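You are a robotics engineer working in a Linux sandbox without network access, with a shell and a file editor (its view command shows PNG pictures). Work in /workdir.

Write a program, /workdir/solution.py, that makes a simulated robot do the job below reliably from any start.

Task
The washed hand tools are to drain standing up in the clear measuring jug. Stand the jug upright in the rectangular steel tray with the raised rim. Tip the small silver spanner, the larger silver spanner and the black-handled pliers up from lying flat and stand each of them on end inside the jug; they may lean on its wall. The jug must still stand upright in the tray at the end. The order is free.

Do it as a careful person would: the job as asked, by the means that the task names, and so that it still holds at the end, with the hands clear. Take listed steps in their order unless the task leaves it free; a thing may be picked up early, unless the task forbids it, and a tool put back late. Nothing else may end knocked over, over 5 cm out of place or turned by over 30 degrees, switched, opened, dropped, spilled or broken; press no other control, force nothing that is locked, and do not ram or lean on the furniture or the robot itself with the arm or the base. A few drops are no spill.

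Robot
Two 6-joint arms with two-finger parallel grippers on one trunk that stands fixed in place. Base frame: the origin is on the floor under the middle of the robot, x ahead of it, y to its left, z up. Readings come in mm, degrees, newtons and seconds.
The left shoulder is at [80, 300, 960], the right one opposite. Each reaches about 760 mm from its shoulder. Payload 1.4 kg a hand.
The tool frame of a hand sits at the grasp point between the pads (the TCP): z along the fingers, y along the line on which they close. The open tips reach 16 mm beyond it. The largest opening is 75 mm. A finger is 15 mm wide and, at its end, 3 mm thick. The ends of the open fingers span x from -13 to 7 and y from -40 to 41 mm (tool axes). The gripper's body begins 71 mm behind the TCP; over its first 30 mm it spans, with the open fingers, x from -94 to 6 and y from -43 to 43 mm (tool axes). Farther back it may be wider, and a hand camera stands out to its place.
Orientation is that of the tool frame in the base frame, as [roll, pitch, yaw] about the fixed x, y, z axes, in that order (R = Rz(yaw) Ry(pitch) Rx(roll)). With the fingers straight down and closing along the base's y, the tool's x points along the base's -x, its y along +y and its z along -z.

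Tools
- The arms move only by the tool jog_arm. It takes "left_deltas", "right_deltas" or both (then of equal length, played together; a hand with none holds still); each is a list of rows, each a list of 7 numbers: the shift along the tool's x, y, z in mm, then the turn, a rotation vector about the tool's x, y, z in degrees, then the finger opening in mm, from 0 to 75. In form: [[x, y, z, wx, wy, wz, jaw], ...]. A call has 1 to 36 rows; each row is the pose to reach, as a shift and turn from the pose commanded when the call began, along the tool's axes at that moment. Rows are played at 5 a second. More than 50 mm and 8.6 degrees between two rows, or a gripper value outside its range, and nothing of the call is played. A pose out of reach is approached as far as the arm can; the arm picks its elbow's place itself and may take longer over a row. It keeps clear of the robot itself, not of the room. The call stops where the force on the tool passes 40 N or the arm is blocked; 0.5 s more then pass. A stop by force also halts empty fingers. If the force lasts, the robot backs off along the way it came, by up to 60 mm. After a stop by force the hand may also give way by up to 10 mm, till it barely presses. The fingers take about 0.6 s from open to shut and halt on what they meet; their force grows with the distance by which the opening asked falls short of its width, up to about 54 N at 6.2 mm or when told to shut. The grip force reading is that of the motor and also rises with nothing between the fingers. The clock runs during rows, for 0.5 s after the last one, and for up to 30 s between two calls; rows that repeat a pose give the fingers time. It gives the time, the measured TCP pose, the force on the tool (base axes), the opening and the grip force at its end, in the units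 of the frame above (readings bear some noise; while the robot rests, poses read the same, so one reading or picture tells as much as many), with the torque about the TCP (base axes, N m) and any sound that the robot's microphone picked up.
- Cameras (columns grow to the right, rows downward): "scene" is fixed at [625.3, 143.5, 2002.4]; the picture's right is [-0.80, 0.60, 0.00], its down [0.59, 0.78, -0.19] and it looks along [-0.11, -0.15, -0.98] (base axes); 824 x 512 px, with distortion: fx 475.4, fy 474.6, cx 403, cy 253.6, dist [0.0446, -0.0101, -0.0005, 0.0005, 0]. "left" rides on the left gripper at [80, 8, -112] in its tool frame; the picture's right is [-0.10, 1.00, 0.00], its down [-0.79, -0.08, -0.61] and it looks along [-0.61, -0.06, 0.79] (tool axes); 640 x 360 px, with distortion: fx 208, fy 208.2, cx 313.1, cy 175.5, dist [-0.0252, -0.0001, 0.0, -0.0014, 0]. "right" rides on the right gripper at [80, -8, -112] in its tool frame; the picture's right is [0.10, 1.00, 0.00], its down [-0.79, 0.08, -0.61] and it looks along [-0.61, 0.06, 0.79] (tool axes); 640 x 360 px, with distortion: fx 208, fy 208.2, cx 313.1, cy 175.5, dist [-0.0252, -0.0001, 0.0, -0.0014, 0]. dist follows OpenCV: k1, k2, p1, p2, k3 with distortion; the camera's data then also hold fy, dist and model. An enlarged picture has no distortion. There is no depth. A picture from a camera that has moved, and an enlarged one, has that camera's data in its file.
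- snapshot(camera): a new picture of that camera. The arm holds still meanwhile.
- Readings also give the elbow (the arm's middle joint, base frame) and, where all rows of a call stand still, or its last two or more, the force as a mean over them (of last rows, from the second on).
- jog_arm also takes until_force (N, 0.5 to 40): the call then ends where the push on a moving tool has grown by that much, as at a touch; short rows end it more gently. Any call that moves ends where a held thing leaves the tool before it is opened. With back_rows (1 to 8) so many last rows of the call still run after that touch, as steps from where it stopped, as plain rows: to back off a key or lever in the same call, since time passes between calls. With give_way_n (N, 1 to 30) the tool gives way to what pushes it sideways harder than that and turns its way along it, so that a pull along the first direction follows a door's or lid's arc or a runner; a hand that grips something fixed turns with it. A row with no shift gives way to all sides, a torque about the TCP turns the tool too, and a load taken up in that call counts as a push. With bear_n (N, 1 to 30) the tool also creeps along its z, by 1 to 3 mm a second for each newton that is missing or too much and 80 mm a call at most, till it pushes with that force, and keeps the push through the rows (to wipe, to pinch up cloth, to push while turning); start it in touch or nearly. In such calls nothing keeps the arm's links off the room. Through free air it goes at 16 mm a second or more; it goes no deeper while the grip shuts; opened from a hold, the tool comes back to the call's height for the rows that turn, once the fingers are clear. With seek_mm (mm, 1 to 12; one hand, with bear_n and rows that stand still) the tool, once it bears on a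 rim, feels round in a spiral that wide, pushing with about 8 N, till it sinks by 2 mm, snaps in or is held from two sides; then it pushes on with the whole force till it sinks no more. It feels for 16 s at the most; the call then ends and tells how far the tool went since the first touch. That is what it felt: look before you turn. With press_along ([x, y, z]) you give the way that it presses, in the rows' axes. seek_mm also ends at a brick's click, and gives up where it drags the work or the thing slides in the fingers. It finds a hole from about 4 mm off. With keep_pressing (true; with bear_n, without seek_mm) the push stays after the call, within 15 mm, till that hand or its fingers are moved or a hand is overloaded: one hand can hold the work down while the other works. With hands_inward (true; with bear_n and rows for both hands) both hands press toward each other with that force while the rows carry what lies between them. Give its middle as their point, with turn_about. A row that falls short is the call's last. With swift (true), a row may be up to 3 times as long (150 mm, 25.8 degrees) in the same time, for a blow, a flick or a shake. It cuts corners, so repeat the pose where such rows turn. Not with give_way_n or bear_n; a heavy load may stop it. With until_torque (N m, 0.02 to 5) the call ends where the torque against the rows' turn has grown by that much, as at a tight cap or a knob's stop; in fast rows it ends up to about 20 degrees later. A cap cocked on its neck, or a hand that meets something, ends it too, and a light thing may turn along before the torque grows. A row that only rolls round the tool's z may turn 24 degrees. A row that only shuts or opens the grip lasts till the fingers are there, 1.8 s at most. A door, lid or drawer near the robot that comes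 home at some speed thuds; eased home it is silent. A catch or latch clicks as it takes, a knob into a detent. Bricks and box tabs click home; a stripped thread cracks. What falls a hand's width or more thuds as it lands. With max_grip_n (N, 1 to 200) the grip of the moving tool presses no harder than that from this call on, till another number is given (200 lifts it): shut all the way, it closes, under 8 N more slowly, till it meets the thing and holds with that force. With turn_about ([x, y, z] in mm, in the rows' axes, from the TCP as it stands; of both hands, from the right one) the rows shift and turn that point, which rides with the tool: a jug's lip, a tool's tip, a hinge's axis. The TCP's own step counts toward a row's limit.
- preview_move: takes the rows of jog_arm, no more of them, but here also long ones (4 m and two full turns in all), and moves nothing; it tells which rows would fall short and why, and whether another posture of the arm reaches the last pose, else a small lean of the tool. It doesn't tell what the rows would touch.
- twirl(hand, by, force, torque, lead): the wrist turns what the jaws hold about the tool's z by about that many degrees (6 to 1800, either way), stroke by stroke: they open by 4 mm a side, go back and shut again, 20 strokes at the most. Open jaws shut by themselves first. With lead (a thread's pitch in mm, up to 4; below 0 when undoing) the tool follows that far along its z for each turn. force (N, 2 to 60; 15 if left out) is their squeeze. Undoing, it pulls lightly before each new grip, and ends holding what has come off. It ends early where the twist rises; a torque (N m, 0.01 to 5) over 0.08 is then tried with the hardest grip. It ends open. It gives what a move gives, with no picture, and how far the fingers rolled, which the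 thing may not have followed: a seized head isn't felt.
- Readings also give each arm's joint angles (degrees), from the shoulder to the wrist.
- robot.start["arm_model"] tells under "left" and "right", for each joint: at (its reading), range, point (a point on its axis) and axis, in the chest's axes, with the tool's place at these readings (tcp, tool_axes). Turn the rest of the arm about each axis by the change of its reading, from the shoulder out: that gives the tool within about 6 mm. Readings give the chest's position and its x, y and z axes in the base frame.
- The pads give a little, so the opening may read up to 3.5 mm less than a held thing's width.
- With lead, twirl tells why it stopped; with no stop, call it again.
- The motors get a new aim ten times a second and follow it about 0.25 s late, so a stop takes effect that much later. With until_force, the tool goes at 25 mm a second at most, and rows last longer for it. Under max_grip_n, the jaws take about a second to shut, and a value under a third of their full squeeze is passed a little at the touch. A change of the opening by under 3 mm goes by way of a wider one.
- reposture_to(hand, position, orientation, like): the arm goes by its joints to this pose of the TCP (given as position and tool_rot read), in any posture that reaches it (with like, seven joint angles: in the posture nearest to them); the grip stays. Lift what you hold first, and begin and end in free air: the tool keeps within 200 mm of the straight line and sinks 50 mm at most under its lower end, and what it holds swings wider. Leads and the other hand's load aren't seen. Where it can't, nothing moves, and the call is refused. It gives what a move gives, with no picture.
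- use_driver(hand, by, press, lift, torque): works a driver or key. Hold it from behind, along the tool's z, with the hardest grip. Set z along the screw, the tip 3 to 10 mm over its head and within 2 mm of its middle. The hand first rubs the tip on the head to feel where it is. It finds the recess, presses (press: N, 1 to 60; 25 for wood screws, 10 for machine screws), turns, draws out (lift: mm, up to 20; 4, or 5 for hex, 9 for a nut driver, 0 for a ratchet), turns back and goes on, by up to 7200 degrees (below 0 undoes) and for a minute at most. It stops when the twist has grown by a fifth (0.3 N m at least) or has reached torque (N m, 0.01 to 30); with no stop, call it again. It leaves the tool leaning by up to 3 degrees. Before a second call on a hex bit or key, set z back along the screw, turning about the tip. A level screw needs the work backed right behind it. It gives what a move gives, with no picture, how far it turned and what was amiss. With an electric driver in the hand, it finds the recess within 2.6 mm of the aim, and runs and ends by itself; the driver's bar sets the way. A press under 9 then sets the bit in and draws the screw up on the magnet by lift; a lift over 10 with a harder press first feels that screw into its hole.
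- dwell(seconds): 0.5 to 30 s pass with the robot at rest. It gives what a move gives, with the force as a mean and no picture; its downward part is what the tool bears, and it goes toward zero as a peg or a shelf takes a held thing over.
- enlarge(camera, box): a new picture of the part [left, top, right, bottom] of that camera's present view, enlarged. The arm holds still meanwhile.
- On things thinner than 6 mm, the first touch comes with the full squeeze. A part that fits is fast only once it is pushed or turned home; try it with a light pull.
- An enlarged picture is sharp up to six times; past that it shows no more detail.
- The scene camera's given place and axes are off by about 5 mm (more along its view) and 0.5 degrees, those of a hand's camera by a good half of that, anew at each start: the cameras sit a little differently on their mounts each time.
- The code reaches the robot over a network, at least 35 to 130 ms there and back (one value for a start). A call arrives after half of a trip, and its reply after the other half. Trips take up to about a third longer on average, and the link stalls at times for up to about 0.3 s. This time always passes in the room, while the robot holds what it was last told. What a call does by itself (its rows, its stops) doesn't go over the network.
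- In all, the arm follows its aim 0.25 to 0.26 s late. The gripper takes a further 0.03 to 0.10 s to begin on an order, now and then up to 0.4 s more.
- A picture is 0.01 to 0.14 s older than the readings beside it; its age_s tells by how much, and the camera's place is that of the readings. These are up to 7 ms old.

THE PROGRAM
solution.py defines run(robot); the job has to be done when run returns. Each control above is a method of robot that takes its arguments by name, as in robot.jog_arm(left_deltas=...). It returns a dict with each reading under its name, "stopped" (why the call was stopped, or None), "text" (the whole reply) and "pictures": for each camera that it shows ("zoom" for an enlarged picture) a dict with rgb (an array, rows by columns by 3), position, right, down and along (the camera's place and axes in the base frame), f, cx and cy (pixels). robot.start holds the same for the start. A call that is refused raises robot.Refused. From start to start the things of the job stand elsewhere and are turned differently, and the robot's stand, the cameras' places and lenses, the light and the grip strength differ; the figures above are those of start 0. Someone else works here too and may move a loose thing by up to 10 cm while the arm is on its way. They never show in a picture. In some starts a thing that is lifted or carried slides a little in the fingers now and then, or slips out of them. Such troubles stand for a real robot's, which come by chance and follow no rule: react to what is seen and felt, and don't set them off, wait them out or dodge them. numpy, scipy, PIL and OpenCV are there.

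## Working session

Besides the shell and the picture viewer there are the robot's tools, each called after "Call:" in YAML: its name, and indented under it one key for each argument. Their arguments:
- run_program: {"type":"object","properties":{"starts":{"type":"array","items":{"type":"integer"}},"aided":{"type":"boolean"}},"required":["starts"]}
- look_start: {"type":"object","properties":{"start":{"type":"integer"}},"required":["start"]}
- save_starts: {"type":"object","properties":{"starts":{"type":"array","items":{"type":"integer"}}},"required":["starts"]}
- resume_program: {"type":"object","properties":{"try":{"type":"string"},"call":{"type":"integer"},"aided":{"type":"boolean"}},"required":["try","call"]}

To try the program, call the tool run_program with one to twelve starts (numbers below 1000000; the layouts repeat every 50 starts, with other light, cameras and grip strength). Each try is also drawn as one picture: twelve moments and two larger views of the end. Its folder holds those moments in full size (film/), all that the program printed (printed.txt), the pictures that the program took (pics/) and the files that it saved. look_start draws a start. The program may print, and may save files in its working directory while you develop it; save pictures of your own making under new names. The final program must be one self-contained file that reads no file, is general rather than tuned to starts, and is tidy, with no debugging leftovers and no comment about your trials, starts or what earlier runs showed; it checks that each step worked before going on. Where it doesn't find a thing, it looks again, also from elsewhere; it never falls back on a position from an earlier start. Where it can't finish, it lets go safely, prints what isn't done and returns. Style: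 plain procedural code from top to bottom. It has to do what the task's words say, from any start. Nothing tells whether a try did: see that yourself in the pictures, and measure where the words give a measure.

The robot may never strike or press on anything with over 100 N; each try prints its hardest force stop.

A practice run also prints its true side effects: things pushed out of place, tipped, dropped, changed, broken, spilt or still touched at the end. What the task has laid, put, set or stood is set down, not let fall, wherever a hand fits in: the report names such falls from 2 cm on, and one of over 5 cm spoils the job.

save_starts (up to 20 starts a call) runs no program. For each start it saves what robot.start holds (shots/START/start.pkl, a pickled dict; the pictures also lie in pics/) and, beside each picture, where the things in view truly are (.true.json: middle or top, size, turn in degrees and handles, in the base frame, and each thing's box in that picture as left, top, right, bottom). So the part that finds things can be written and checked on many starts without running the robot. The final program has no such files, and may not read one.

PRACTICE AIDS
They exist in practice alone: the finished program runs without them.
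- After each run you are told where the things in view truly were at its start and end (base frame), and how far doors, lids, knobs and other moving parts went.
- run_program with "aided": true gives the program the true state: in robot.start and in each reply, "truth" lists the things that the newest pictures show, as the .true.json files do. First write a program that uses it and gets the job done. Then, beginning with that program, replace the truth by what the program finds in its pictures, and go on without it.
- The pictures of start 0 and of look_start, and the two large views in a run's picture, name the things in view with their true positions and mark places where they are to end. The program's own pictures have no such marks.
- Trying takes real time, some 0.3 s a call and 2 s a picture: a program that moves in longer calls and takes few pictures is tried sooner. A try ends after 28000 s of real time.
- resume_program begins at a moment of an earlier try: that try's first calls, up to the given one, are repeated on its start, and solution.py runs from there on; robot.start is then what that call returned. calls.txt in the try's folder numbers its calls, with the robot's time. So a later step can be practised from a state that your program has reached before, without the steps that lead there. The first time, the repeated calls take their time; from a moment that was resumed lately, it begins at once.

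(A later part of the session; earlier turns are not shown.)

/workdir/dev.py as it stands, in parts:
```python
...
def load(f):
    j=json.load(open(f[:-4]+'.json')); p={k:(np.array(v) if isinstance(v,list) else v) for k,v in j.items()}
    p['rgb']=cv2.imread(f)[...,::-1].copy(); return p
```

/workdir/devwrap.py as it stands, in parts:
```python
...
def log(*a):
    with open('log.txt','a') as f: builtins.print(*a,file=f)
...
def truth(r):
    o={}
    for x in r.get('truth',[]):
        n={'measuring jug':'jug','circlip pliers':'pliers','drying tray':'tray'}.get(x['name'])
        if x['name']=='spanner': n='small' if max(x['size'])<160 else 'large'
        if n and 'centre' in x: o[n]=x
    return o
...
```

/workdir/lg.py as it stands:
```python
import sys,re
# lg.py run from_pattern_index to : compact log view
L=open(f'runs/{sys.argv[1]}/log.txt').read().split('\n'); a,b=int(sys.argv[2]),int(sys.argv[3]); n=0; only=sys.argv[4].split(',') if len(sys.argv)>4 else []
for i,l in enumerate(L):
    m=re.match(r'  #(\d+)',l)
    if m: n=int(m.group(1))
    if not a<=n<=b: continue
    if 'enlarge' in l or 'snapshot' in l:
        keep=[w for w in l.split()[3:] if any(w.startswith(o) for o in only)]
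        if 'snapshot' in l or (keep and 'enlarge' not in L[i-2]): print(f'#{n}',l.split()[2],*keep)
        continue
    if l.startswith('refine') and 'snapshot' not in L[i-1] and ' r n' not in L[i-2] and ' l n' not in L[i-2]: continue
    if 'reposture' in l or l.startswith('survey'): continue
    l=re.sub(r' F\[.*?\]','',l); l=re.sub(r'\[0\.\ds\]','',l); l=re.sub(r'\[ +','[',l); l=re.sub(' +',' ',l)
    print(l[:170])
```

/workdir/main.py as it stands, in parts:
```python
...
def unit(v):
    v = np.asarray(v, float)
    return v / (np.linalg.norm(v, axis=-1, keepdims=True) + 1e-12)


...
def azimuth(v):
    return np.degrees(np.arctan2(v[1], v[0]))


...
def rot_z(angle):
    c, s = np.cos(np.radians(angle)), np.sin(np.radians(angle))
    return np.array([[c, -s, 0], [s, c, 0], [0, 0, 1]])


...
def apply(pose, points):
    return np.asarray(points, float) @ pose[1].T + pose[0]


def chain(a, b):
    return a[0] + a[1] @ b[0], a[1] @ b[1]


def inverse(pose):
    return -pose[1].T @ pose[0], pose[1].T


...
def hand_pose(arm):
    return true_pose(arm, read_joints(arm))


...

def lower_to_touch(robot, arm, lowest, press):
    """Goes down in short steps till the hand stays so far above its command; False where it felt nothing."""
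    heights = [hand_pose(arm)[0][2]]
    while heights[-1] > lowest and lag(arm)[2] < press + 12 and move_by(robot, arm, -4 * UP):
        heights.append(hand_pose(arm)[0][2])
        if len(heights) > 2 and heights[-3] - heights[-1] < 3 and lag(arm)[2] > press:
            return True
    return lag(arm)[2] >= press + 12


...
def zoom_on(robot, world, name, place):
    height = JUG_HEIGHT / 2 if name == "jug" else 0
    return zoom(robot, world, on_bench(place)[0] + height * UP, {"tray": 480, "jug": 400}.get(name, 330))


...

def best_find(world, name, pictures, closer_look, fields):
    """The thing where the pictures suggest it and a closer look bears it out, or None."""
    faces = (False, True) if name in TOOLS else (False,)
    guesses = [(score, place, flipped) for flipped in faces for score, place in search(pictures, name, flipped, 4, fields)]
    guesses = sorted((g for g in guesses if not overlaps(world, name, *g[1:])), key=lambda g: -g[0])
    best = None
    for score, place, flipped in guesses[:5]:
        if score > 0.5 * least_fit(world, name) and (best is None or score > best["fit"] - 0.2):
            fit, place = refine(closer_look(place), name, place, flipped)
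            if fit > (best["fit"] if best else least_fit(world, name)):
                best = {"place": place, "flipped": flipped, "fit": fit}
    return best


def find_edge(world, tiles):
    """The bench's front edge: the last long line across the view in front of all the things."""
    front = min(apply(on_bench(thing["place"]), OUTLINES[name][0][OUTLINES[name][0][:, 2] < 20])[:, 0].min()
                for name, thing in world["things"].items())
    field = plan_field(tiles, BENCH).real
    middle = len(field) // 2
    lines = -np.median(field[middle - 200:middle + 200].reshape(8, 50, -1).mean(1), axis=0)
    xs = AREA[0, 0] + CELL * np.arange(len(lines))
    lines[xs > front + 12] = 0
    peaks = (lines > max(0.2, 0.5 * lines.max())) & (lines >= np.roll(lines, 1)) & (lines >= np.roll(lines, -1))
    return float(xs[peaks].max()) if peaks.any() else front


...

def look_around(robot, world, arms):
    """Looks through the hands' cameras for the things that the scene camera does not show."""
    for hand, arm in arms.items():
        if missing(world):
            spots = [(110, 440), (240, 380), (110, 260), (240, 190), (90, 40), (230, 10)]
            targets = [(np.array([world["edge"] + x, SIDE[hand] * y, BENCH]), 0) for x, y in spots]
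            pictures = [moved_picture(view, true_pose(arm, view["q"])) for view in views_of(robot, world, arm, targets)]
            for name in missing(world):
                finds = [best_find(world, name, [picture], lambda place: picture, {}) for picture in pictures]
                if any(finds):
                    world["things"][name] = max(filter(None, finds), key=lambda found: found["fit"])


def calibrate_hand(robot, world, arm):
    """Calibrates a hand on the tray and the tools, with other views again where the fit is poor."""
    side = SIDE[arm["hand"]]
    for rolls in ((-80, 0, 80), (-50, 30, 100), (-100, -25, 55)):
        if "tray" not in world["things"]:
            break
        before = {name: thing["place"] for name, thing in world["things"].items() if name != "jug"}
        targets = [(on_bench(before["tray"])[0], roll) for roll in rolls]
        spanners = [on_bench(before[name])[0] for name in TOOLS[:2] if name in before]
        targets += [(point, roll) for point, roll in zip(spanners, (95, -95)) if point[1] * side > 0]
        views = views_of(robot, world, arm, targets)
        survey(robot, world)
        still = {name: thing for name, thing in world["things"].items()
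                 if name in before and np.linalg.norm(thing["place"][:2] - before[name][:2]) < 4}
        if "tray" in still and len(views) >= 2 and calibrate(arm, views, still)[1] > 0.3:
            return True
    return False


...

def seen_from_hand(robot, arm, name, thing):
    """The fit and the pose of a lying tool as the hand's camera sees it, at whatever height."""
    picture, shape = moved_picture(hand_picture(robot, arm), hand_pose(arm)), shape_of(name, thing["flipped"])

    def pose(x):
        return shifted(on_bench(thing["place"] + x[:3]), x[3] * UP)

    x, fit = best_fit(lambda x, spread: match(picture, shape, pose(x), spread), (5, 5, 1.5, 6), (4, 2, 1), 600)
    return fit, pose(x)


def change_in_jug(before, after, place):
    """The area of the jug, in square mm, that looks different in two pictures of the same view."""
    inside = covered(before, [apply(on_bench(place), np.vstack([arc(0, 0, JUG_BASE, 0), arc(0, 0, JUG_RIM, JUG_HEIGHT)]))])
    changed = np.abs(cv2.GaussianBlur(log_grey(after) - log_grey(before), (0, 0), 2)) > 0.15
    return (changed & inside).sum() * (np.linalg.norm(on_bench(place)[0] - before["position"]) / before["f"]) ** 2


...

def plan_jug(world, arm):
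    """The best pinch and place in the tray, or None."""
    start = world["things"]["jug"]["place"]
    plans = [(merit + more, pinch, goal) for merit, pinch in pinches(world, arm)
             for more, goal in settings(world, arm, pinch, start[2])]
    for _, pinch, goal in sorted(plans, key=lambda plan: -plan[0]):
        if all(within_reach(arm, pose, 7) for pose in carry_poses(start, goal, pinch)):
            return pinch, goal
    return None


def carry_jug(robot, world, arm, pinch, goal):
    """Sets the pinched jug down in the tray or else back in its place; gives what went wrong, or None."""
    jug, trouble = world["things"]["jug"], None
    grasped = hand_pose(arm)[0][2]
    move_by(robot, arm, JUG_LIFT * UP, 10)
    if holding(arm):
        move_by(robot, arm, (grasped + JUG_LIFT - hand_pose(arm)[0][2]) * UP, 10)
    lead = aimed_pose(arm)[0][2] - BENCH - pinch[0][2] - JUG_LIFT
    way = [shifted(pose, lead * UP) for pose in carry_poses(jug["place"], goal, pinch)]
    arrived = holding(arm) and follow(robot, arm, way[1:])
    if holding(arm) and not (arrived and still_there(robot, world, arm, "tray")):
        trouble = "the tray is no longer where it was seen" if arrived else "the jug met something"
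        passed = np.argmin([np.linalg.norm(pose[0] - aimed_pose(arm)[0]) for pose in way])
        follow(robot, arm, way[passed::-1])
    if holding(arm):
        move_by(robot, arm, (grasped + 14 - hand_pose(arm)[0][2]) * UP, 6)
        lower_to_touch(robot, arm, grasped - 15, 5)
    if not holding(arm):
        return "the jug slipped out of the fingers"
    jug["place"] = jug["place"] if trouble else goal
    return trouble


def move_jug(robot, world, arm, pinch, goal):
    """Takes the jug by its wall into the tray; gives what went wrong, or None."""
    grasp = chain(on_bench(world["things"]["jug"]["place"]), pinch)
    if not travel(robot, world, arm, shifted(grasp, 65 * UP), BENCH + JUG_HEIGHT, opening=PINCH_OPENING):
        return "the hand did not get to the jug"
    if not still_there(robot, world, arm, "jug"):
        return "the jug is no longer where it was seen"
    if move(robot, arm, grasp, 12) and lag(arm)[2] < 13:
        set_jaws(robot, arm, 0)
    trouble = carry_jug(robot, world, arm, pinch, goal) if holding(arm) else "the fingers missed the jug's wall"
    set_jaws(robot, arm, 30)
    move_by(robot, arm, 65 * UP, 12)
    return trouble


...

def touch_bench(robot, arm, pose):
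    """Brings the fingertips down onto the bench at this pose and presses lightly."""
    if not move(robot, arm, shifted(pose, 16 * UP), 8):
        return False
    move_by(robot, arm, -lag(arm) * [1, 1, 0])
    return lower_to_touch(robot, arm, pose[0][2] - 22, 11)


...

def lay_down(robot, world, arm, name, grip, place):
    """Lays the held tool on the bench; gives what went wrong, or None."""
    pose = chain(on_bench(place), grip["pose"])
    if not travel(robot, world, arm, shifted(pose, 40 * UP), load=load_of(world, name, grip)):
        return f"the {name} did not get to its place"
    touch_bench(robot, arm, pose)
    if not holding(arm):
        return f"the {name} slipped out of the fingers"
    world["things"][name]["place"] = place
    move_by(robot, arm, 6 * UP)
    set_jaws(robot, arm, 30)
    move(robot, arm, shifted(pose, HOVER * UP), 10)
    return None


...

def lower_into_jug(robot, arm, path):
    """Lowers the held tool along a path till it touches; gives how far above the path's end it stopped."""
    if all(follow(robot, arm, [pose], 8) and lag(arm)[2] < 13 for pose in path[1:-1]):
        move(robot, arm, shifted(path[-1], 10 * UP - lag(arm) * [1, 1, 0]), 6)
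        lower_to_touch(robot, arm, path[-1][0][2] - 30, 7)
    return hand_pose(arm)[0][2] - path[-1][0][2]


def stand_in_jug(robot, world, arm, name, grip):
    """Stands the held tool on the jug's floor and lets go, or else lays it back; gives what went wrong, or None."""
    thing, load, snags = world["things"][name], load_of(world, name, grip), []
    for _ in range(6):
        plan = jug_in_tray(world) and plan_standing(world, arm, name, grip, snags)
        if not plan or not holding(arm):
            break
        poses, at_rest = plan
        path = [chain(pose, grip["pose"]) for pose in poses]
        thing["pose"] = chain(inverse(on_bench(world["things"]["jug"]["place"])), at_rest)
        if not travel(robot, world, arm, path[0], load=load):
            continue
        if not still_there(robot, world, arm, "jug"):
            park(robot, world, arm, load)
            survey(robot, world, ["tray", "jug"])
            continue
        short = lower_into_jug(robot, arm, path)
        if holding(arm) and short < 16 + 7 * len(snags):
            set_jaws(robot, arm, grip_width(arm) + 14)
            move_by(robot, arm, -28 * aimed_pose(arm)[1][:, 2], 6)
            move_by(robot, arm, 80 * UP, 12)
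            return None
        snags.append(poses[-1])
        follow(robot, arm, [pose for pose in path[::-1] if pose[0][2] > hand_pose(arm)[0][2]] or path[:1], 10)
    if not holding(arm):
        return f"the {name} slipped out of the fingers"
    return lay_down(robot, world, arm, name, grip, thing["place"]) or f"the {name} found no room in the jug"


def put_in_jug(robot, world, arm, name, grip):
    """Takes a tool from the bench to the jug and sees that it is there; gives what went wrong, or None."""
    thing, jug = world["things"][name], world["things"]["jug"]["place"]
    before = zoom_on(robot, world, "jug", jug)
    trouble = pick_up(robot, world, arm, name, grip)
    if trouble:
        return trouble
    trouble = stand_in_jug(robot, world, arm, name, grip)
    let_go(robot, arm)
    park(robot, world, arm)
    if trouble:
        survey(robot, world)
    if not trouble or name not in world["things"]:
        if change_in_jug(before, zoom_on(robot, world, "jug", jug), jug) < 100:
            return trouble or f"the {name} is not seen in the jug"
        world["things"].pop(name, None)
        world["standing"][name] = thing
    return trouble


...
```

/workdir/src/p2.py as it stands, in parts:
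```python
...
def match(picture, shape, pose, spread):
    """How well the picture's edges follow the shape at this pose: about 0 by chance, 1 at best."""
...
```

```bash
cd /workdir; cat > hi.py <<'E'
import sys,re
# hi.py run : high level trace
for run in sys.argv[1:]:
    print('==',run); n=0; last=''
    for l in open(f'runs/{run}/log.txt').read().split('\n'):
        m=re.match(r'  #(\d+)',l)
        if m:
            n=int(m.group(1))
            if 'enlarge' in l: last=l
            if 'stopped' in l: print(n,l[l.index('stopped'):][:90])
            continue
        k=l.split('(')[0].split(' ')[0]
        if k in('refine','survey','lower_to_touch','touch_bench','calibrate_hand','plan_jug','look_around','find_edge','','best_find','carry_jug'): continue
        if l.split('->')[-1].strip().startswith('None') and k not in('put_in_jug','rake','lay_down','move_jug'): continue
        l=re.sub(r'\[\d+\.\ds\]','',l); l=re.sub(r'\[ +','[',l); l=re.sub(' +',' ',l).replace(' spanner','').replace('left ','').replace('flipped:False,','').replace('flipped:True,','F,')
        if k in('put_in_jug','rake','lay_down','move_jug','stand_in_jug','pick_up','lower_into_jug','change_in_jug'): l=k+' ->'+l.split('->')[1]
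        if k=='seen_from_hand': l=re.sub(r',fit:.*?\}','',l).replace('seen_from_hand','hover')
        print(n,l[:130])
    print(' '.join(w for w in last.split()[3:] if not w.startswith('tray')))
E
python3 hi.py 015_start9 015_start19 015_start14
```

```text
== 015_start9
30 CAL right [-0.1 -0.2 -0. -3.2 0.2 0.8] [-24.3 -9.2 -1.9] (0.52,0.79)
48 CAL [0.4 -0.7 -0. 3.2 2.2 -6.2] [-2.4 -17.9 7.6] (0.46,0.53)
50 still_there(right jug) -> True 
56 still_there(right tray) -> True 
69 move_jug -> None 
82 plan_rake(small 190) -> (([583.7 314.8 917.3],.),[-83. -2.1 0. ],75,[492.2 312.5 91.5]) 
84 hover(small {place:[562.1 314.3 91.5]) -> (0.04,([556.7 316.9 900. ],.)) 
84 rake -> the small is no longer where it was seen 
91 plan_rake(small 190) -> (([583.6 314.9 917.3],.),[-83. -2.1 0. ],75,[492.1 312.5 91.5]) 
93 hover(small {place:[562.1 314.3 91.5]) -> (0.75,([570.8 311.6 923.2],.)) 
108 rake -> None 
115 plan_pick(small) -> grip(a12 b0 [-63.9 0. 16.7]) 
119 hover(small {place:[494.5 312.1 93.1]) -> (0.51,([485.1 308.2 898.1],.)) 
128 still_there(jug) -> True 
143 lower_into_jug -> 11.79 
149 change_in_jug -> 1789.59 
149 put_in_jug -> None 
153 plan_rake(large 190) -> (([639.1 293.3 917.4],.),[-53. -0.6 0. ],0,[596.9 336.5 248.3]) 
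155 hover(large {place:[617.9 340.5 270.6]) -> (0.78,([629.7 340.4 921.5],.)) 
173 rake -> None 
179 plan_rake(large 190) -> (([618.8 336.7 916.8],.),[-61.8 12.3 0. ],55,[551.4 350.2 258.7]) 
181 hover(large {place:[600.4 340.4 258.7]) -> (0.69,([601.5 337.6 901.1],.)) 
194 rake -> None 
200 plan_pick(large) -> grip(a18 b0 [53.3 -0. 16.8]) 
204 hover(large {place:[550.9 346. 258. ]) -> (0.58,([544.8 346.2 890.2],.)) 
215 still_there(jug) -> True 
232 lower_into_jug -> 3.83 
238 change_in_jug -> 3155.88 
238 put_in_jug -> None 
241 plan_rake(pliers 190) -> (([697.8 286.4 914.8],.),[-182.2 -16.7 0. ],0,[508.5 282.6 259.9]) 
244 hover(pliers {place:[674.1 298.2 275.2]) -> (0.58,([675.8 296.3 897.4],.)) 
256 rake -> None 
268 plan_relay(pliers) -> (grip(a-38 b0 [-31.9 29.9 16.6]),[554. 295. 270.]) 
270 hover(pliers {place:[541.9 291.2 207.6]) -> (0.47,([540.9 289.2 900.5],.)) 
295 lay_down -> None 
300 plan_pick(pliers) -> grip(a8 b10 [-64.1 -19.8 17.7]) 
303 hover(pliers {place:[550.6 295.5 265.5]) -> (0.61,([553.4 290.9 890.6],.)) 
316 still_there(jug) -> True 
334 lower_into_jug -> -0.38 
340 change_in_jug -> 5322.48 
340 put_in_jug -> None 
jug[670,1,976]y-59t0z904 small[648,3,970]y19t118z905 large[683,13,984]y-67t61z905 pliers[660,6,988]y153t59z906
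== 015_start19
33 CAL right [0.3 -0.6 -0.4 0.7 0.8 -2.3] [-4.6 1. 14.1] (0.47,0.81)
51 CAL [0.6 0. -0.6 -2.3 1. -2.2] [-12. -7.7 6.4] (0.42,0.51)
53 still_there(right jug) -> True 
59 still_there(right tray) -> True 
67 move_jug -> None 
74 plan_pick(small) -> grip(a24 b0 [-50.7 0. 16.7]) 
78 hover(small {place:[501.1 324.9 79.3]) -> (0.52,([501. 337.4 891.9],.)) 
98 lay_down -> None 
98 stand_in_jug -> the small found no room in the jug 
106 put_in_jug -> the small found no room in the jug 
111 plan_pick(small) -> grip(a18 b0 [-65.3 0. 16.8]) 
115 hover(small {place:[501.6 318.7 80.2]) -> (0.51,([500.5 319.3 896. ],.)) 
127 still_there(jug) -> True 
145 lower_into_jug -> 0.48 
151 change_in_jug -> 1858.98 
151 put_in_jug -> None 
155 plan_pick(large) -> grip(a18 b0 [-59.3 0. 16.8]) 
159 hover(large {place:[598.5 247.9 55.7]) -> (0.65,([599.9 243.5 889.2],.)) 
170 still_there(jug) -> True 
187 lower_into_jug -> 2.42 
193 change_in_jug -> 2020.29 
193 put_in_jug -> None 
196 plan_rake(pliers 190) -> (([729.5 194.5 912.9],.),[-52.1 9.9 0. ],0,[721.1 235.6 57. ]) 
199 hover(pliers {place:[746.1 233.9 79.3]) -> (0.53,([748. 234. 897.6],.)) 
207 rake -> None 
213 plan_rake(pliers 190) -> (([716.6 197.3 913.9],.),[-41.1 12.8 0. ],0,[719.4 238. 55.8]) 
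215 hover(pliers {place:[737.4 234.2 72.7]) -> (0.52,([727.3 224.2 878.3],.)) 
225 rake -> None 
230 plan_pick(pliers) -> grip(a24 b-20 [-67.4 42.9 18.4]) 
234 hover(pliers {place:[701.4 239.5 69.7]) -> (0.62,([700.4 239.5 909.2],.)) 
261 lay_down -> None 
261 stand_in_jug -> the pliers found no room in the jug 
267 put_in_jug -> the pliers found no room in the jug 
270 plan_pick(pliers) -> grip(a16 b-20 [-65.5 42.8 18.5]) 
274 hover(pliers {place:[707.7 236.2 65.4]) -> (0.60,([708.9 237.2 907.9],.)) 
291 still_there(jug) -> True 
310 lower_into_jug -> -5.68 
316 change_in_jug -> 7549.65 
316 put_in_jug -> None 
jug[598,-68,976]y-25t0z904 small[588,-87,974]y71t85z904 large[589,-80,987]y112t63z907 pliers[579,-71,986]y-15t123z905
== 015_start14
27 CAL right [-0.8 0.6 0.7 -1.6 1.3 -2.7] [-8.5 3.1 6.8] (0.48,0.74)
45 CAL [-0.4 -0.1 0.3 0.5 -1.1 1.6] [1.7 -3.1 3.6] (0.41,0.60)
47 still_there(right jug) -> True 
53 still_there(right tray) -> True 
61 move_jug -> None 
68 plan_relay(small) -> (grip(a0 b0 [0. 0. 16.]),[437.6 350. 240. ]) 
70 hover(small {place:[426.7 351.6 201. ]) -> (0.80,([429.4 350. 901. ],.)) 
94 lay_down -> None 
101 plan_pick(small) -> grip(a24 b0 [46.7 -0. 16.7]) 
105 hover(small {place:[436.2 351.2 241.1]) -> (0.69,([439.6 348.2 899.3],.)) 
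119 still_there(jug) -> True 
137 lower_into_jug -> 0.70 
143 change_in_jug -> 1178.59 
143 put_in_jug -> None 
147 plan_pick(large) -> grip(a12 b0 [-57.9 0. 16.7]) 
150 hover(large {place:[535.5 257.5 273.4]) -> (0.70,([535.1 253.8 891.3],.)) 
162 still_there(jug) -> True 
178 lower_into_jug -> 5.12 
185 change_in_jug -> 3716.15 
185 put_in_jug -> None 
188 plan_pick(pliers) -> grip(a24 b-20 [-67.4 42.9 18.4]) 
192 hover(pliers {place:[623.3 312.1 96.7]) -> (0.58,([625.8 309.8 896.2],.)) 
204 still_there(jug) -> True 
223 lower_into_jug -> -5.21 
229 change_in_jug -> 4863.03 
229 put_in_jug -> None 
jug[488,20,976]y-42t0z904 small[481,31,962]y-5t48z906 large[464,31,979]y-55t126z905 pliers[481,26,986]y134t60z903
```

```bash
cd /workdir; for r in 015_start9 015_start19 015_start14; do echo $r; grep -B1 "^change_in_jug" runs/$r/log.txt | grep enlarge | sed 's/tray[^ ]* //; s/enlarge scene//'; done; python3 lg.py 015_start14 116 186 sm,la | grep -v "^refine\|^best\|^plan_\|^touch"| cut -c1-120
```

```text
015_start9
  #149  jug[672,0,976]y-58t0z904 small[648,3,971]y18t117z905 large[630,350,904]y-90t1z898 pliers[704,311,905]y-85t0z898
  #238  jug[669,1,976]y-59t0z904 small[647,3,970]y20t117z905 large[670,12,982]y-55t56z907 pliers[704,311,905]y-85t0z898
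  #340  jug[670,1,976]y-59t0z904 small[648,3,970]y19t118z905 large[683,13,984]y-67t61z905 pliers[660,6,988]y153t59z906
015_start19
  #151  jug[599,-69,976]y-25t0z904 small[602,-87,974]y98t79z904 large[597,254,904]y54t1z898 pliers[726,241,905]y78t0z898
  #193  jug[599,-69,976]y-24t0z904 small[603,-87,974]y99t77z904 large[606,-81,990]y124t68z907 pliers[726,241,905]y78t0z898
  #316  jug[598,-68,976]y-25t0z904 small[588,-87,974]y71t85z904 large[589,-80,987]y112t63z907 pliers[579,-71,986]y-15t123z905
015_start14
  #143  jug[488,20,976]y-43t0z904 small[500,39,974]y7t65z908 large[537,257,904]y-87t1z898 pliers[606,307,905]y96t0z898
  #185  jug[488,20,976]y-43t0z904 small[499,39,973]y6t65z908 large[464,31,979]y-55t126z905 pliers[606,307,905]y96t0z898
  #229  jug[488,20,976]y-42t0z904 small[481,31,962]y-5t48z906 large[464,31,979]y-55t126z905 pliers[481,26,986]y134t60z903
 #116 t174.1 l n11 err [-2.4 0.7 -5.8] [0.6 0.8 -0. ] at [413.5 308. 951.9] w13.5/0 g60.1 
pick_up(left small spanner grip(a24 b0 [46.7 -0. 16.7])) -> None 
 #117 t180.6 l n29 err [0.2 1.6 -2.9] [0.3 0.7 -0.4] at [439.6 112.2 1232.9] w13.5/0 g60.1 
 #118 t184.2 l n15 err [-2.1 0.4 -0.8] [0.1 0.3 -0.4] at [451.4 22.8 1217.2] w13.5/0 g59.7 
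#119 scene small[467,32,1172]y-144t95z1101 large[537,257,904]y-87t1z898
still_there(left jug) -> True 
 #120 t186.2 l n6 err [-1.6 -0.5 -2.6] [1. 0.4 -0.4] at [457.7 23.7 1202.2] w13.5/0 g59.5 
 #121 t188.0 l n6 err [-0.7 -1.2 -4.9] [1. 0.2 -0.2] at [463.9 23.8 1185.8] w13.5/0 g59.6 
 #122 t189.8 l n6 err [-2.5 -0.4 0.6] [0.4 0. -0.1] at [468.4 26.1 1175.7] w13.5/0 g60.1 
 #123 t191.9 l n7 err [-0.8 -1.5 -7.2] [1.1 0.9 -0.1] at [469.5 24.3 1154. ] w13.5/0 g60.0 
 #124 t194.0 l n7 err [-2.3 0.3 1.2] [0.3 0. -0.2] at [473.9 28. 1147.3] w13.5/0 g59.8 
 #125 t196.1 l n7 err [-1.8 0.4 0.5] [0.4 0.2 -0.4] at [479.9 29.1 1131.4] w13.5/0 g60.3 
 #126 t198.1 l n7 err [-1.9 -0. 1.7] [0.3 -0. 0. ] at [485.1 29.4 1117.4] w13.5/0 g60.2 
 #127 t200.1 l n7 err [-3. 0.7 3.1] [-0. -0.3 -0.1] at [490.1 31.3 1102.4] w13.5/0 g59.7 
 #128 t202.1 l n7 err [-2.5 0.1 2. ] [0.2 -0.1 -0.2] at [496.5 32.6 1085.9] w13.5/0 g60.0 
 #129 t204.1 l n7 err [-2.5 -0.9 1.6] [0.3 0. -0.2] at [501.7 32.5 1068.7] w13.5/0 g60.1 
 #130 t206.1 l n7 err [-0.9 -0.8 -8.3] [1.1 1.1 -0.1] at [503.1 32.5 1044.1] w13.5/0 g59.9 
 #131 t208.1 l n6 err [-0.7 -0.7 -8.1] [1. 1. -0.1] at [503. 32.6 1028.4] w13.5/0 g59.6 
 #132 t208.9 l n1 err [-1.3 -1.1 -7.7] [1. 0.9 -0.2] at [502.6 32.8 1024.2] w13.5/0 g59.6 
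 #133 t209.7 l n1 err [-1.5 -0.6 -4. ] [0.6 0.6 -0.2] at [502.3 33.1 1024.1] w13.5/0 g60.3 
 #134 t210.5 l n1 err [-1.7 -0.4 -0.3] [0.5 0.3 -0.2] at [502.3 33.2 1023.3] w13.5/0 g59.9 
 #135 t211.3 l n1 err [-2. 0. 3.6] [0.3 0. -0.3] at [502.2 33.4 1023.4] w13.5/0 g60.1 
 #136 t212.1 l n1 err [-2.2 0.2 7.3] [0.1 -0.4 -0.3] at [501.8 33.7 1022.9] w13.5/0 g60.3 
 #137 t213.0 l n1 err [-1.7 0.2 10.9] [0. -0.8 -0.3] at [502.7 33.7 1022.8] w13.5/0 g59.3 
lower_to_touch(left 992.15 7) -> True 
lower_into_jug(left ..) -> 0.70 
 #138 t214.5 l n1 err [-1.9 -0.3 11.1] [0.1 -0.9 -0.5] at [502.3 33. 1022.8] w27.6/28 g0.0 
 #139 t217.0 l n9 err [1.1 1.5 -8.8] [0.4 1. -0.1] at [485.7 30.7 1023.1] w27.6/28 g0.0 
 #140 t219.9 l n11 err [0.5 -1.1 -3.7] [-0.1 0.5 -0.2] at [485.5 29.5 1108.7] w27.6/28 g0.0 
stand_in_jug(left small spanner grip(a24 b0 [46.7 -0. 16.7])) -> None 
 #141 t225.9 l n27 err [-0.2 0.1 1.1] [-0.3 0.2 0.1] at [153.4 542.5 1085.5] w27.6/28 g0.1 
#143 scene small[500,39,974]y7t65z908 large[537,257,904]y-87t1z898
change_in_jug(pic pic [477.6 27.6 325.4]) -> 1178.59 
put_in_jug(left small spanner grip(a24 b0 [46.7 -0. 16.7])) -> None 
#144 scene small[500,39,974]y7t65z908 large[537,257,904]y-87t1z898
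#148 scene small[500,39,974]y7t65z908 large[537,257,904]y-87t1z898
 #149 t232.4 l n19 err [-1.7 3.9 4.5] [0.5 -0.7 0.2] at [530.5 319. 966.1] w37.8/38 g0.1 
#150 left small[500,39,974]y7t65z908 large[537,257,904]y-87t1z898
seen_from_hand(left large spanner {place:[535.5 257.5 273.4],flipped:False,fit:0.83}) -> (0.70,([535.1 253.8 891.3],.)) 
 #151 t235.1 l n9 err [0.1 0.6 5.9] [-0.3 -0.9 0.3] at [532.3 311.9 929.8] w37.8/38 g0.0 
 #152 t235.9 l n1 err [-0.1 0.9 5.8] [-0.3 -0.9 0.3] at [532.3 311.9 929.8] w37.8/38 g0.0 
 #153 t236.8 l n1 err [0.9 1.2 6.9] [-0.3 -0.9 0.3] at [533.5 312.2 926.6] w37.8/38 g0.0 
 #154 t237.6 l n1 err [-0.1 0.8 3.7] [-0.3 -0.6 0.3] at [532.7 312. 920. ] w37.8/38 g0.0 
 #155 t238.5 l n1 err [-0.1 0.7 4.8] [-0.3 -0.5 0.2] at [532.3 312.2 916.9] w37.8/38 g0.0 
 #156 t239.3 l n1 err [1. 1. 7.7] [-0.3 -0.7 0.2] at [533.5 312.2 915.7] w37.8/38 g0.0 
 #157 t240.1 l n1 err [1.1 1.2 11.7] [-0.4 -0.8 0.2] at [533.6 312.8 915.8] w37.8/38 g0.0 
lower_to_touch(left 886.01 11) -> True 
 #158 t241.1 l n1 err [-5.2 0.5 11.3] [-0.7 0.5 0.3] at [527.3 312. 915.4] w17.5/0 g59.2 
 #159 t243.9 l n11 err [0.1 3. -10.4] [0.4 1.2 0.1] at [532.6 314.2 949.5] w17.5/0 g60.0 
pick_up(left large spanner grip(a12 b0 [-57.9 0. 16.7])) -> None 
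 #160 t250.9 l n30 err [6.3 2.5 -9.1] [0.6 1.5 1. ] at [495. 133.7 1230.1] w17.5/0 g59.8 
 #161 t255.5 l n20 err [0.1 1.3 -1.6] [0.2 0.4 0.4] at [479.8 67.5 1241.4] w17.6/0 g59.3 
#162 scene small[500,39,974]y7t65z908 large[478,44,1185]y-91t106z1100
still_there(left jug) -> True 
 #163 t257.7 l n7 err [3.5 1.1 -6.9] [0.2 1. 0.4] at [482.4 58.3 1223.7] w17.6/0 g59.9 
 #164 t259.8 l n7 err [3.7 1.6 -8.4] [0.4 1.4 0.4] at [482.8 57.5 1206.6] w17.6/0 g60.3 
 #165 t262.0 l n7 err [1.1 2.3 -2.8] [0.4 0.8 0.4] at [480. 49.9 1199.3] w17.6/0 g60.2 
 #166 t264.0 l n7 err [2.8 2.3 -5.1] [0.2 1.1 0.4] at [480.7 40.7 1183.1] w17.6/0 g59.8 
 #167 t266.1 l n7 err [3.1 2.1 -7.1] [0.4 1.1 0.2] at [480.8 31.4 1166.1] w17.6/0 g60.4 
 #168 t268.2 l n7 err [3.5 1.6 -12.1] [0.5 1.8 0.3] at [480.8 22.2 1146.1] w17.6/0 g59.8 
 #169 t270.4 l n7 err [1.9 2.6 -7.3] [0.3 1.3 0.3] at [478.5 14. 1135.7] w17.6/0 g60.2 
 #170 t272.4 l n7 err [2.6 1.5 -10.6] [0.4 1.6 0.3] at [479.2 12. 1118.6] w17.6/0 g59.6 
 #171 t274.4 l n6 err [1.6 1.4 -9.5] [0.4 1.7 0.3] at [478. 9.9 1103.8] w17.6/0 g60.0 
 #172 t276.2 l n6 err [2.4 1.3 -9.8] [0.4 1.7 0.3] at [479.3 8.7 1088.6] w17.6/0 g60.2 
 #173 t278.0 l n6 err [1.7 1.9 -9.6] [0.4 1.5 0.2] at [478.3 8.3 1073.7] w17.6/0 g60.2 
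 #174 t280.0 l n6 err [2.5 1.8 -8.7] [0.3 1.4 0.2] at [478.8 6.3 1060.4] w17.6/0 g60.2 
 #175 t281.8 l n6 err [2.7 1.4 -3.7] [-0. 0.7 0.2] at [477. 3.5 1059.6] w17.6/0 g59.8 
 #176 t282.6 l n1 err [2.1 1.7 -0.2] [-0.2 0.4 0.1] at [476.1 3.7 1059.6] w17.6/0 g60.0 
 #177 t283.5 l n1 err [2.4 1.2 3.8] [-0.4 0.2 0.2] at [475.8 2.5 1059.5] w17.6/0 g60.1 
 #178 t284.4 l n1 err [1.3 0.8 7.6] [-0.8 -0.3 0.1] at [474.9 2.4 1058.6] w17.6/0 g60.6 
lower_to_touch(left 1023.48 7) -> True 
lower_into_jug(left ..) -> 5.12 
 #179 t285.8 l n1 err [1.4 1.3 7.9] [-0.9 -0.2 0.1] at [475. 3.1 1059.6] w31.7/32 g0.1 
 #180 t288.2 l n9 err [-0.5 -0.4 -2.7] [0.3 0.3 0.3] at [474.4 27.2 1058.8] w31.7/32 g0.0 
 #181 t291.0 l n11 err [-0.6 0.6 2.3] [0.2 -0.5 0.2] at [474.7 29. 1143.6] w31.7/32 g0.1 
stand_in_jug(left large spanner grip(a12 b0 [-57.9 0. 16.7])) -> None 
 #182 t296.9 l n26 err [2.4 -0.9 -1.2] [-0.3 0.1 -0.6] at [302.4 512.8 1107.7] w31.7/32 g0.0 
 #183 t299.7 l n11 err [3.1 0.7 0.1] [-0.5 -0.1 -0.4] at [156.8 543. 1085.4] w31.7/32 g0.0 
#185 scene small[499,39,973]y6t65z908 large[464,31,979]y-55t126z905
change_in_jug(pic pic [477.6 27.5 324.8]) -> 3716.15 
put_in_jug(left large spanner grip(a12 b0 [-57.9 0. 16.7])) -> None 
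#186 scene small[499,39,973]y6t65z908 large[464,31,979]y-55t126z905
```

```bash
cd /workdir; cat > /tmp/z.py <<'E'
import re,sys
for run in sys.argv[1:]:
    L=open(f'runs/{run}/log.txt').read().split('\n'); seen=None
    for i,l in enumerate(L):
        if l.startswith('seen_from_hand'): seen=l
        if l.startswith('touch_bench'):
            pose=re.findall(r'[-\d.]+',l.split('([')[1].split(']')[0]); j=i
            while ' at [' not in L[j]: j-=1
            at=re.findall(r'[-\d.]+',L[j].split(' at [')[1].split(']')[0])
            s=seen and re.findall(r'[-\d.]+',seen.split('->')[1].split(']')[0])
            nxt=next(x.split('(')[0] for x in L[i+1:] if x.split('(')[0] in('rake','pick_up','lay_down'))
            print(run,nxt,'seen z',s and float(s[3])-900,'fit',s and s[0],'contact-pose',[round(float(a)-float(b),1) for a,b in zip(at,pose)],l.split('->')[1][:6]); seen=None
E
python3 /tmp/z.py 015_start9 015_start19 015_start14
```

```text
015_start9 rake seen z 23.200000000000045 fit 0.75 contact-pose [-2.5, -0.8, -7.3]  True 
015_start9 pick_up seen z -1.8999999999999773 fit 0.51 contact-pose [1.8, 0.9, 16.4]  True 
015_start9 rake seen z 21.5 fit 0.78 contact-pose [-1.6, -0.5, -19.5]  True 
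015_start9 rake seen z 1.1000000000000227 fit 0.69 contact-pose [-0.3, -0.7, 1.0]  True 
015_start9 pick_up seen z -9.799999999999955 fit 0.58 contact-pose [-0.3, 3.0, 10.1]  True 
015_start9 rake seen z -2.6000000000000227 fit 0.58 contact-pose [-0.2, -0.7, 4.6]  True 
015_start9 pick_up seen z 0.5 fit 0.47 contact-pose [-0.3, -1.2, -1.1]  True 
015_start9 lay_down seen z None fit None contact-pose [-1.0, -1.0, 1.8]  True 
015_start9 pick_up seen z -9.399999999999977 fit 0.61 contact-pose [-2.0, 2.2, 14.0]  True 
015_start19 pick_up seen z -8.100000000000023 fit 0.52 contact-pose [0.1, -3.1, 16.9]  True 
015_start19 lay_down seen z None fit None contact-pose [1.1, 0.5, 0.0]  True 
015_start19 pick_up seen z -4.0 fit 0.51 contact-pose [0.6, 1.1, 3.0]  True 
015_start19 pick_up seen z -10.799999999999955 fit 0.65 contact-pose [0.7, 0.8, 11.6]  True 
015_start19 rake seen z -2.3999999999999773 fit 0.53 contact-pose [0.0, -1.4, 20.2]  True 
015_start19 rake seen z -21.700000000000045 fit 0.52 contact-pose [2.0, -0.7, 19.0]  True 
015_start19 pick_up seen z 9.200000000000045 fit 0.62 contact-pose [1.5, 0.3, -4.0]  True 
015_start19 lay_down seen z None fit None contact-pose [8.1, -1.5, 1.9]  True 
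015_start19 pick_up seen z 7.899999999999977 fit 0.60 contact-pose [0.1, 1.3, -4.3]  True 
015_start14 pick_up seen z 1.0 fit 0.80 contact-pose [0.8, -0.2, 1.5]  True 
015_start14 lay_down seen z None fit None contact-pose [1.6, 1.3, 0.2]  True 
015_start14 pick_up seen z -0.7000000000000455 fit 0.69 contact-pose [0.1, 0.3, 2.4]  True 
015_start14 pick_up seen z -8.700000000000045 fit 0.70 contact-pose [1.1, 1.2, 7.8]  True 
015_start14 pick_up seen z -3.7999999999999545 fit 0.58 contact-pose [-0.2, -0.1, 11.3]  True 
```

```bash
cd /workdir; python3 -c "
import json
t=json.load(open('shots/9/pics/000_scene.true.json'))['things']
for x in t:
    if x['name'] in('spanner','circlip pliers','measuring jug','oil jug','pliers handle'): print(x)
"; ls runs/015_start14/pics | sed -n '1,400p' | grep -c true; python3 lg.py 015_start14 47 61 ju | cut -c1-130
```

```text
{'name': 'measuring jug', 'centre': [543.0, -331.0, 972.0], 'size': [173.0, 120.0, 145.0], 'yaw': -68.0, 'tilt': 0, 'foot_top_z': [900.0, 1045.0], 'handles': [[573.0, -405.0, 980.0]], 'box': [110, 247, 234, 345]}
{'name': 'spanner', 'centre': [573.0, 326.0, 903.0], 'size': [141.0, 23.0, 7.0], 'yaw': 91.0, 'tilt': 1, 'foot_top_z': [899.0, 908.0], 'handles': [[574.0, 327.0, 903.0]], 'box': [555, 213, 639, 244]}
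{'name': 'oil jug', 'top': [538.0, -317.0, 904.0], 'size': [72.0, 72.0], 'yaw': -68.0}
{'name': 'spanner', 'centre': [630.0, 350.0, 904.0], 'size': [174.0, 30.0, 9.0], 'yaw': -90.0, 'tilt': 1, 'foot_top_z': [898.0, 909.0], 'handles': [[629.0, 349.0, 904.0]], 'box': [570, 241, 676, 280]}
{'name': 'circlip pliers', 'centre': [704.0, 311.0, 905.0], 'size': [180.0, 54.0, 14.0], 'yaw': -85.0, 'tilt': 0, 'foot_top_z': [898.0, 912.0], 'box': [556, 300, 672, 316]}
{'name': 'pliers handle', 'centre': [672.0, 327.0, 906.0], 'moves': 'turns', 'axis': [0.0, 0.0, -1.0], 'pivot': [689.0, 269.0, 905.0], 'now': -0.0, 'shut_open': [0.0, 14.0], 'box': [558, 269, 661, 319]}
0
#47 scene jug[497,-353,972]y-34t0z900
refine(pic jug [489.8 -350. 325.8]) -> (0.60,[489.9 -350. 325.7]) 
still_there(right jug) -> True 
 #48 t84.2 r n10 err [0.3 -2.3 -2.9] [0.1 1. -0.6] at [484.6 -409.1 1037.1] w50.1/50 g0.1 
 #49 t85.4 r n1 err [-0.5 -1.1 -3.5] [0.2 0.9 -0.3] at [484.1 -407.9 1036.9] w3.9/0 g59.7 
 #50 t87.8 r n9 err [-3.9 -0.5 -4.7] [0.1 1.2 -0.2] at [480.6 -407.3 1075.7] w3.9/0 g59.8 
 #51 t88.6 r n1 err [-3.3 -0.8 -4.7] [0. 1.1 -0.2] at [481.1 -407.5 1077.2] w3.9/0 g59.9 
 #52 t94.2 r n25 err [-2.7 -1.6 -4.9] [-1.1 1.3 0.4] at [471.1 -35.1 1077.5] w3.9/0 g60.1 
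#53 scene jug[485,18,1010]y-43t0z937
refine(pic tray [479. 23.6 169.3]) -> (0.86,[479. 23.9 169.2]) 
still_there(right tray) -> True 
 #54 t96.8 r n9 err [-1.8 -1.9 -10.3] [-1.6 2. 0.3] at [471.7 -34.7 1045.1] w3.9/0 g59.8 
 #55 t97.6 r n1 err [-0.6 -0.6 -7.6] [-1.2 1.4 0.3] at [472.8 -33.9 1043.3] w3.9/0 g60.3 
 #56 t98.4 r n1 err [-1.3 -0.7 -4. ] [-1. 1.2 0.3] at [472.3 -34.1 1043.5] w3.9/0 g60.1 
 #57 t99.2 r n1 err [-2.4 -1.1 -0.4] [-0.8 0.8 0.3] at [471.5 -34.7 1042.5] w3.9/0 g60.1 
 #58 t100.0 r n1 err [-3. -1.9 3. ] [-0.5 0.5 0.4] at [471. -35.1 1042.9] w3.9/0 g60.1 
 #59 t100.8 r n1 err [-3. -3. 6.9] [-0.3 0.3 0.2] at [470.9 -36.2 1042.3] w3.9/0 g60.5 
lower_to_touch(right 1021.87 5) -> True 
carry_jug(right ([27.5 -50.1 140.9],.) [479. 23.6 325.8]) -> None 
 #60 t102.3 r n1 err [-3.1 -3.3 7.2] [-0.3 0.3 0.3] at [470.6 -36.5 1042.1] w29.4/30 g0.1 
 #61 t104.9 r n10 err [1.3 0.8 -5.2] [-0.3 0.5 -0. ] at [474.8 -32.6 1094.5] w29.4/30 g0.1 
move_jug(right ([27.5 -50.1 140.9],.) [479. 23.6 325.8]) -> None 
```

```bash
cd /workdir; ls -la --time-style=full-iso runs/015_start*/film.png runs/014_start16/film.png main.py | cut -c24-; cat >> devwrap.py <<'E'
def inhand():
    f=main.stand_in_jug; g=main.lower_into_jug; S={}
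    def report(tag):
        robot,world,arm,name,grip=S['a']
        main.zoom_on(robot,world,'jug',world['things']['jug']['place']); T=truth(robot.last); k=name.split()[0]
        if k not in T or 'jug' not in T: return
        P=main.chain(main.hand_pose(arm),main.inverse(grip['pose'])); x=T[k]; j=T['jug']; th=world['things'][name]
        jt=np.array(j['centre'])[:2]-14*main.rot_z(j['yaw'])[:2,0]; je=world['things']['jug']['place'][:2]
        c=main.apply(P,[0,(18 if k=='pliers' else 0)*(-1 if th['flipped'] else 1),4]); out=main.hand_pose(arm)[1][:,2]*[1,1,0]; out=main.unit(out)
        e=np.r_[np.array(x['centre'])[:2]-jt-(c[:2]-je),x['centre'][2]-c[2]]
        up=P[1]@main.unit(grip['top']-grip['foot']); lean=np.degrees(np.arcsin(up@out)); tp=np.degrees(np.arccos(P[1][2,2])); tt=180-x['tilt'] if th['flipped'] and k=='pliers' else x['tilt']
        foot=main.apply(P,grip['foot'])
        log(f"INHAND {tag} {k} a{grip['tilt']} b{grip['roll']} x{grip['pose'][0][0]:.0f} F{int(th['flipped'])} lean {lean:.0f} tilt pred {tp:.0f} true {x['tilt']} centre err out {e@out:.0f} side {e@np.cross(main.UP,out):.0f} z {e[2]:.0f} foot {(foot[:2]-je)@out[:2]:.0f} az {main.azimuth(out):.0f}")
    def f2(*a): S['a']=a; return f(*a)
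    def g2(*a):
        report('top'); r=g(*a); report('low'); return r
    main.stand_in_jug=f2; main.lower_into_jug=g2
E
sed -i 's/^def run/devwrap.inhand()\ndef run/' dev_solution.py; cat dev_solution.py
```

```text
t   68623 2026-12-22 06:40:24.466740813 +0000 main.py
t  964839 1970-01-01 00:00:00.000000000 +0000 runs/014_start16/film.png
t 1541514 1970-01-01 00:00:00.000000000 +0000 runs/015_start14/film.png
t 1440884 1970-01-01 00:00:00.000000000 +0000 runs/015_start19/film.png
t 1379267 1970-01-01 00:00:00.000000000 +0000 runs/015_start9/film.png
import sys
sys.path.insert(0,'/workdir')
import devwrap, main
devwrap.trace('refine','find_edge','calibrate','calibrate_hand','plan_jug','move_jug','lower_to_touch','survey','plan_pick','plan_relay','plan_rake','pick_up','lay_down','rake','stand_in_jug','touch_bench','seen_from_hand','still_there','change_in_jug','lower_into_jug','put_in_jug','look_around','carry_jug','best_find')
devwrap.inhand()
def run(robot):
    main.run(devwrap.wrap(robot))
```

```bash
cd /workdir; cat t_cal.py | head -40; ls runs/015_start9/pics | grep -v json | sed -n 1,45p | tr '\n' ' '; cat runs/015_start9/pics/*_left.json | head -c 700; sed -n 28,60p runs/015_start9/log.txt | cut -c1-170
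```

```text
from t_find import *
for f in sorted(glob.glob('runs/009_*/data.pkl')):
    d=pickle.load(open(f,'rb')); th={}
    for k,n in N.items():
        tp=true_place(d['truth'],k); s,p=refine(d[k],n,tp,reach=(8,8,1),draws=400); th[n]={'place':p,'flipped':False}
    for h in SIDE:
        V=[hand_view(v['pic'],h,np.delete(v['q'],2),75) for v in d['views'] if v['hand']==h]
        arms=[]
        for sub in ([range(len(V)),[0,1,2,10,11],[3,4,5,12,13],[6,7,8,14,15]] if h=='left' else [range(len(V)),[0,1,2],[3,4,5],[6,7,8]]):
            a=new_arm(h); t=time.time(); fit=calibrate(a,[V[i] for i in sub],th); arms.append(a)
            e=np.array([np.r_[true_pose(a,v['q'])[0]-true_pose(arms[0],v['q'])[0],turn_vector(true_pose(a,v['q'])[1]@true_pose(arms[0],v['q'])[1].T)] for v in V])
            print(f[9:16],h,a['offsets'],a['shift'],np.round(fit,2).tolist(),'vs all',abs(e).max(0),round(time.time()-t))
        a=arms[0]; E=[]
        P=[(shape_of(n),on_bench(t['place'])) for n,t in th.items() if n not in('jug','pliers')]
        sh=(np.vstack([apply(p,s[0]) for s,p in P]),np.vstack([s[1]@p[1].T for s,p in P]),np.concatenate([s[2] for s,p in P]))
        for v in V:
            p,R=true_pose(a,v['q'])
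            x,s=best_fit(lambda x,sp:match(v,sh,inverse((p+x[:3],turn(x[3:])@R)),sp),(2,2,2,.4,.4,.4),(2.5,1),pull=.003); E.append(x)
        print('   per-view residual rms',np.sqrt(np.mean(np.square(E),0)),'max',np.abs(E).max(0))
000_left.png 000_right.png 000_scene.png 006_zoom.png 007_zoom.png 008_zoom.png 009_zoom.png 010_zoom.png 011_zoom.png 012_zoom.png 013_zoom.png 014_zoom.png 015_zoom.png 016_zoom.png 017_zoom.png 021_right.png 024_right.png 026_right.png 030_zoom.png 031_zoom.png 032_zoom.png 033_zoom.png 034_zoom.png 037_left.png 040_left.png 043_left.png 045_left.png 050_left.png 054_zoom.png 055_zoom.png 056_zoom.png 057_zoom.png 058_zoom.png 061_zoom.png 069_zoom.png 088_zoom.png 089_zoom.png 090_zoom.png 091_zoom.png 092_zoom.png 093_zoom.png 094_zoom.png 095_zoom.png 096_zoom.png 097_zoom.png {"position": [317.4, 307.2, 996.0], "right": [0.1083, 0.9941, 0.0077], "down": [0.7827, -0.09, 0.6158], "along": [0.6129, -0.0607, -0.7878], "f": 208.0, "cx": 313.1, "cy": 175.5, "fy": 208.2, "dist": [-0.0252, -0.0001, 0.0, -0.0014, 0], "model": "radial", "age_s": 0.033}{"position": [400.6, 6.4, 1205.8], "right": [-0.723, 0.4023, -0.5617], "down": [-0.0435, 0.7848, 0.6182], "along": [0.6895, 0.4714, -0.5499], "f": 208.0, "cx": 313.1, "cy": 175.5, "fy": 208.2, "dist": [-0.0252, -0.0001, 0.0, -0.0014, 0], "model": "radial", "age_s": 0.042}{"position": [410.2, 136.9, 1125.0], "right": [0.5043, 0.8614, 0.0611], "down": [0.1543, -0.1596, 0.975], "along": [0.8496, -0.4823, -0.2134], "f": 208.0, "crefine(pic pliers [674. 298. 276.] False) -> (0.73,[673.3 298.2 275. ]) [0.0s]
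best_find(pliers (pic,pic,pic,pic) {18.0:.,4.0:.,142.0:.}) -> {place:[673.3 298.2 275. ],flipped:False,fit:0.73} [0.7s]
find_edge((pic,pic,pic,pic)) -> 464.00 [0.3s]
survey() -> None [3.9s]
look_around({right:right,left:left}) -> None [0.0s]
  #17 t16.2 r n26 err [-2.4 -2.4 2.5] [ 0.1 -0.1 -0.5] at [ 488. -342. 1128.7] F[-2.8, -1.0, -3.0] w75.1/75 g0.0 
  #18 t19.6 r n14 err [-1.1 -1.9 3.1] [ 0.1 -0.2 -0.7] at [ 514.9 -76.4 1126.6] F[2.0, -1.3, 2.9] w75.1/75 g0.0 
  #19 snapshot right jug[543,-331,972]y-68t0z900 small[573,326,903]y91t1z899 large[630,350,904]y-90t1z898 pliers[704,311,905]y-85t0z898 tray[652,22,909]y110t0z900
  #20 t24.2 r n20 err [ 0.2 0.2 -6.1] [-0.3 0.9 0.4] at [ 489.1 -67.9 1102.5] F[3.3, 2.1, 1.7] w75.1/75 g0.1 
  #21 snapshot right jug[543,-331,972]y-68t0z900 small[573,326,903]y91t1z899 large[630,350,904]y-90t1z898 pliers[704,311,905]y-85t0z898 tray[652,22,909]y110t0z900
  #22 t28.8 r n20 err [-1.2 -0.5 0.3] [-0.  0.1 0.4] at [ 497.8 -43.2 1124.3] F[1.2, 0.1, 1.3] w75.1/75 g0.0 
  #23 snapshot right jug[543,-331,972]y-68t0z900 small[573,326,903]y91t1z899 large[630,350,904]y-90t1z898 pliers[704,311,905]y-85t0z898 tray[652,22,909]y110t0z900
  #24 t34.8 r n26 err [ 1.4 -0.4 -0.2] [ 0.3 0.1 -0. ] at [ 151.7 -549.2 1085.7] F[0.8, -0.5, 1.8] w75.1/75 g0.1 
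  #25 reposture_to 
  #26 enlarge scene jug[543,-331,972]y-68t0z900 small[573,326,903]y91t1z899 large[630,350,904]y-90t1z898 pliers[704,311,905]y-85t0z898
refine(pic tray [641.2 14.1 110.7] False (5,5,4) 300) -> (0.91,[641.2 14.1 110.7]) [0.1s]
  #27 enlarge scene jug[543,-331,972]y-68t0z900 small[573,326,903]y91t1z899 large[630,350,904]y-90t1z898 pliers[704,311,905]y-85t0z898
refine(pic jug [ 528.6 -324.8 291.6] False (5,5,4) 300) -> (0.68,[ 528.9 -324.7 291.3]) [0.1s]
  #28 enlarge scene jug[543,-331,972]y-68t0z900 small[573,326,903]y91t1z899 large[630,350,904]y-90t1z898 pliers[704,311,905]y-85t0z898
refine(pic large spanner [617.9 340.4 270.6] False (5,5,4) 300) -> (0.82,[617.9 340.5 270.7]) [0.1s]
  #29 enlarge scene jug[543,-331,972]y-68t0z900 small[573,326,903]y91t1z899 large[630,350,904]y-90t1z898 pliers[704,311,905]y-85t0z898
refine(pic small spanner [562.1 314.3 91.5] False (5,5,4) 300) -> (0.73,[562.1 314.3 91.5]) [0.1s]
  #30 enlarge scene jug[543,-331,972]y-68t0z900 small[573,326,903]y91t1z899 large[630,350,904]y-90t1z898 pliers[704,311,905]y-85t0z898
refine(pic pliers [673.3 298.2 275. ] False (5,5,4) 300) -> (0.72,[673.2 298.2 275.1]) [0.1s]
survey() -> None [0.5s]
CAL right [-0.1 -0.2 -0.  -3.2  0.2  0.8] [-24.3  -9.2  -1.9] (0.52,0.79)
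calibrate_hand(right) -> True [1.5s]
  #31 t43.0 l n26 err [-1.1 2.2 4.3] [-0.3 -0.5 -0.2] at [ 495.7  67.3 1128.1] F[1.3, -0.2, 1.3] w75.1/75 g0.2 
  #32 snapshot left jug[543,-331,972]y-68t0z900 small[573,326,903]y91t1z899 large[630,350,904]y-90t1z898 pliers[704,311,905]y-85t0z898 tray[652,22,909]y110t0z900
  #33 t48.0 l n22 err [ 0.8 0.6 -0.8] [-0.1 -0.1 0.1] at [ 526.7  71.3 1091.2] F[5.0, -2.0, 3.5] w75.1/75 g0.0 
  #34 snapshot left jug[543,-331,972]y-68t0z900 small[573,326,903]y91t1z899 large[630,350,904]y-90t1z898 pliers[704,311,905]y-85t0z898 tray[652,22,909]y110t0z900
  #35 t53.0 l n22 err [-1.4 0.6 6.4] [-0.3 -0.7 0. ] at [ 511.4  97.8 1129.8] F[3.7, -1.4, 4.7] w75.1/75 g0.2 
  #36 snapshot left jug[543,-331,972]y-68t0z900 small[573,326,903]y91t1z899 large[630,350,904]y-90t1z898 pliers[704,311,905]y-85t0z898 tray[652,22,909]y110t0z900
```

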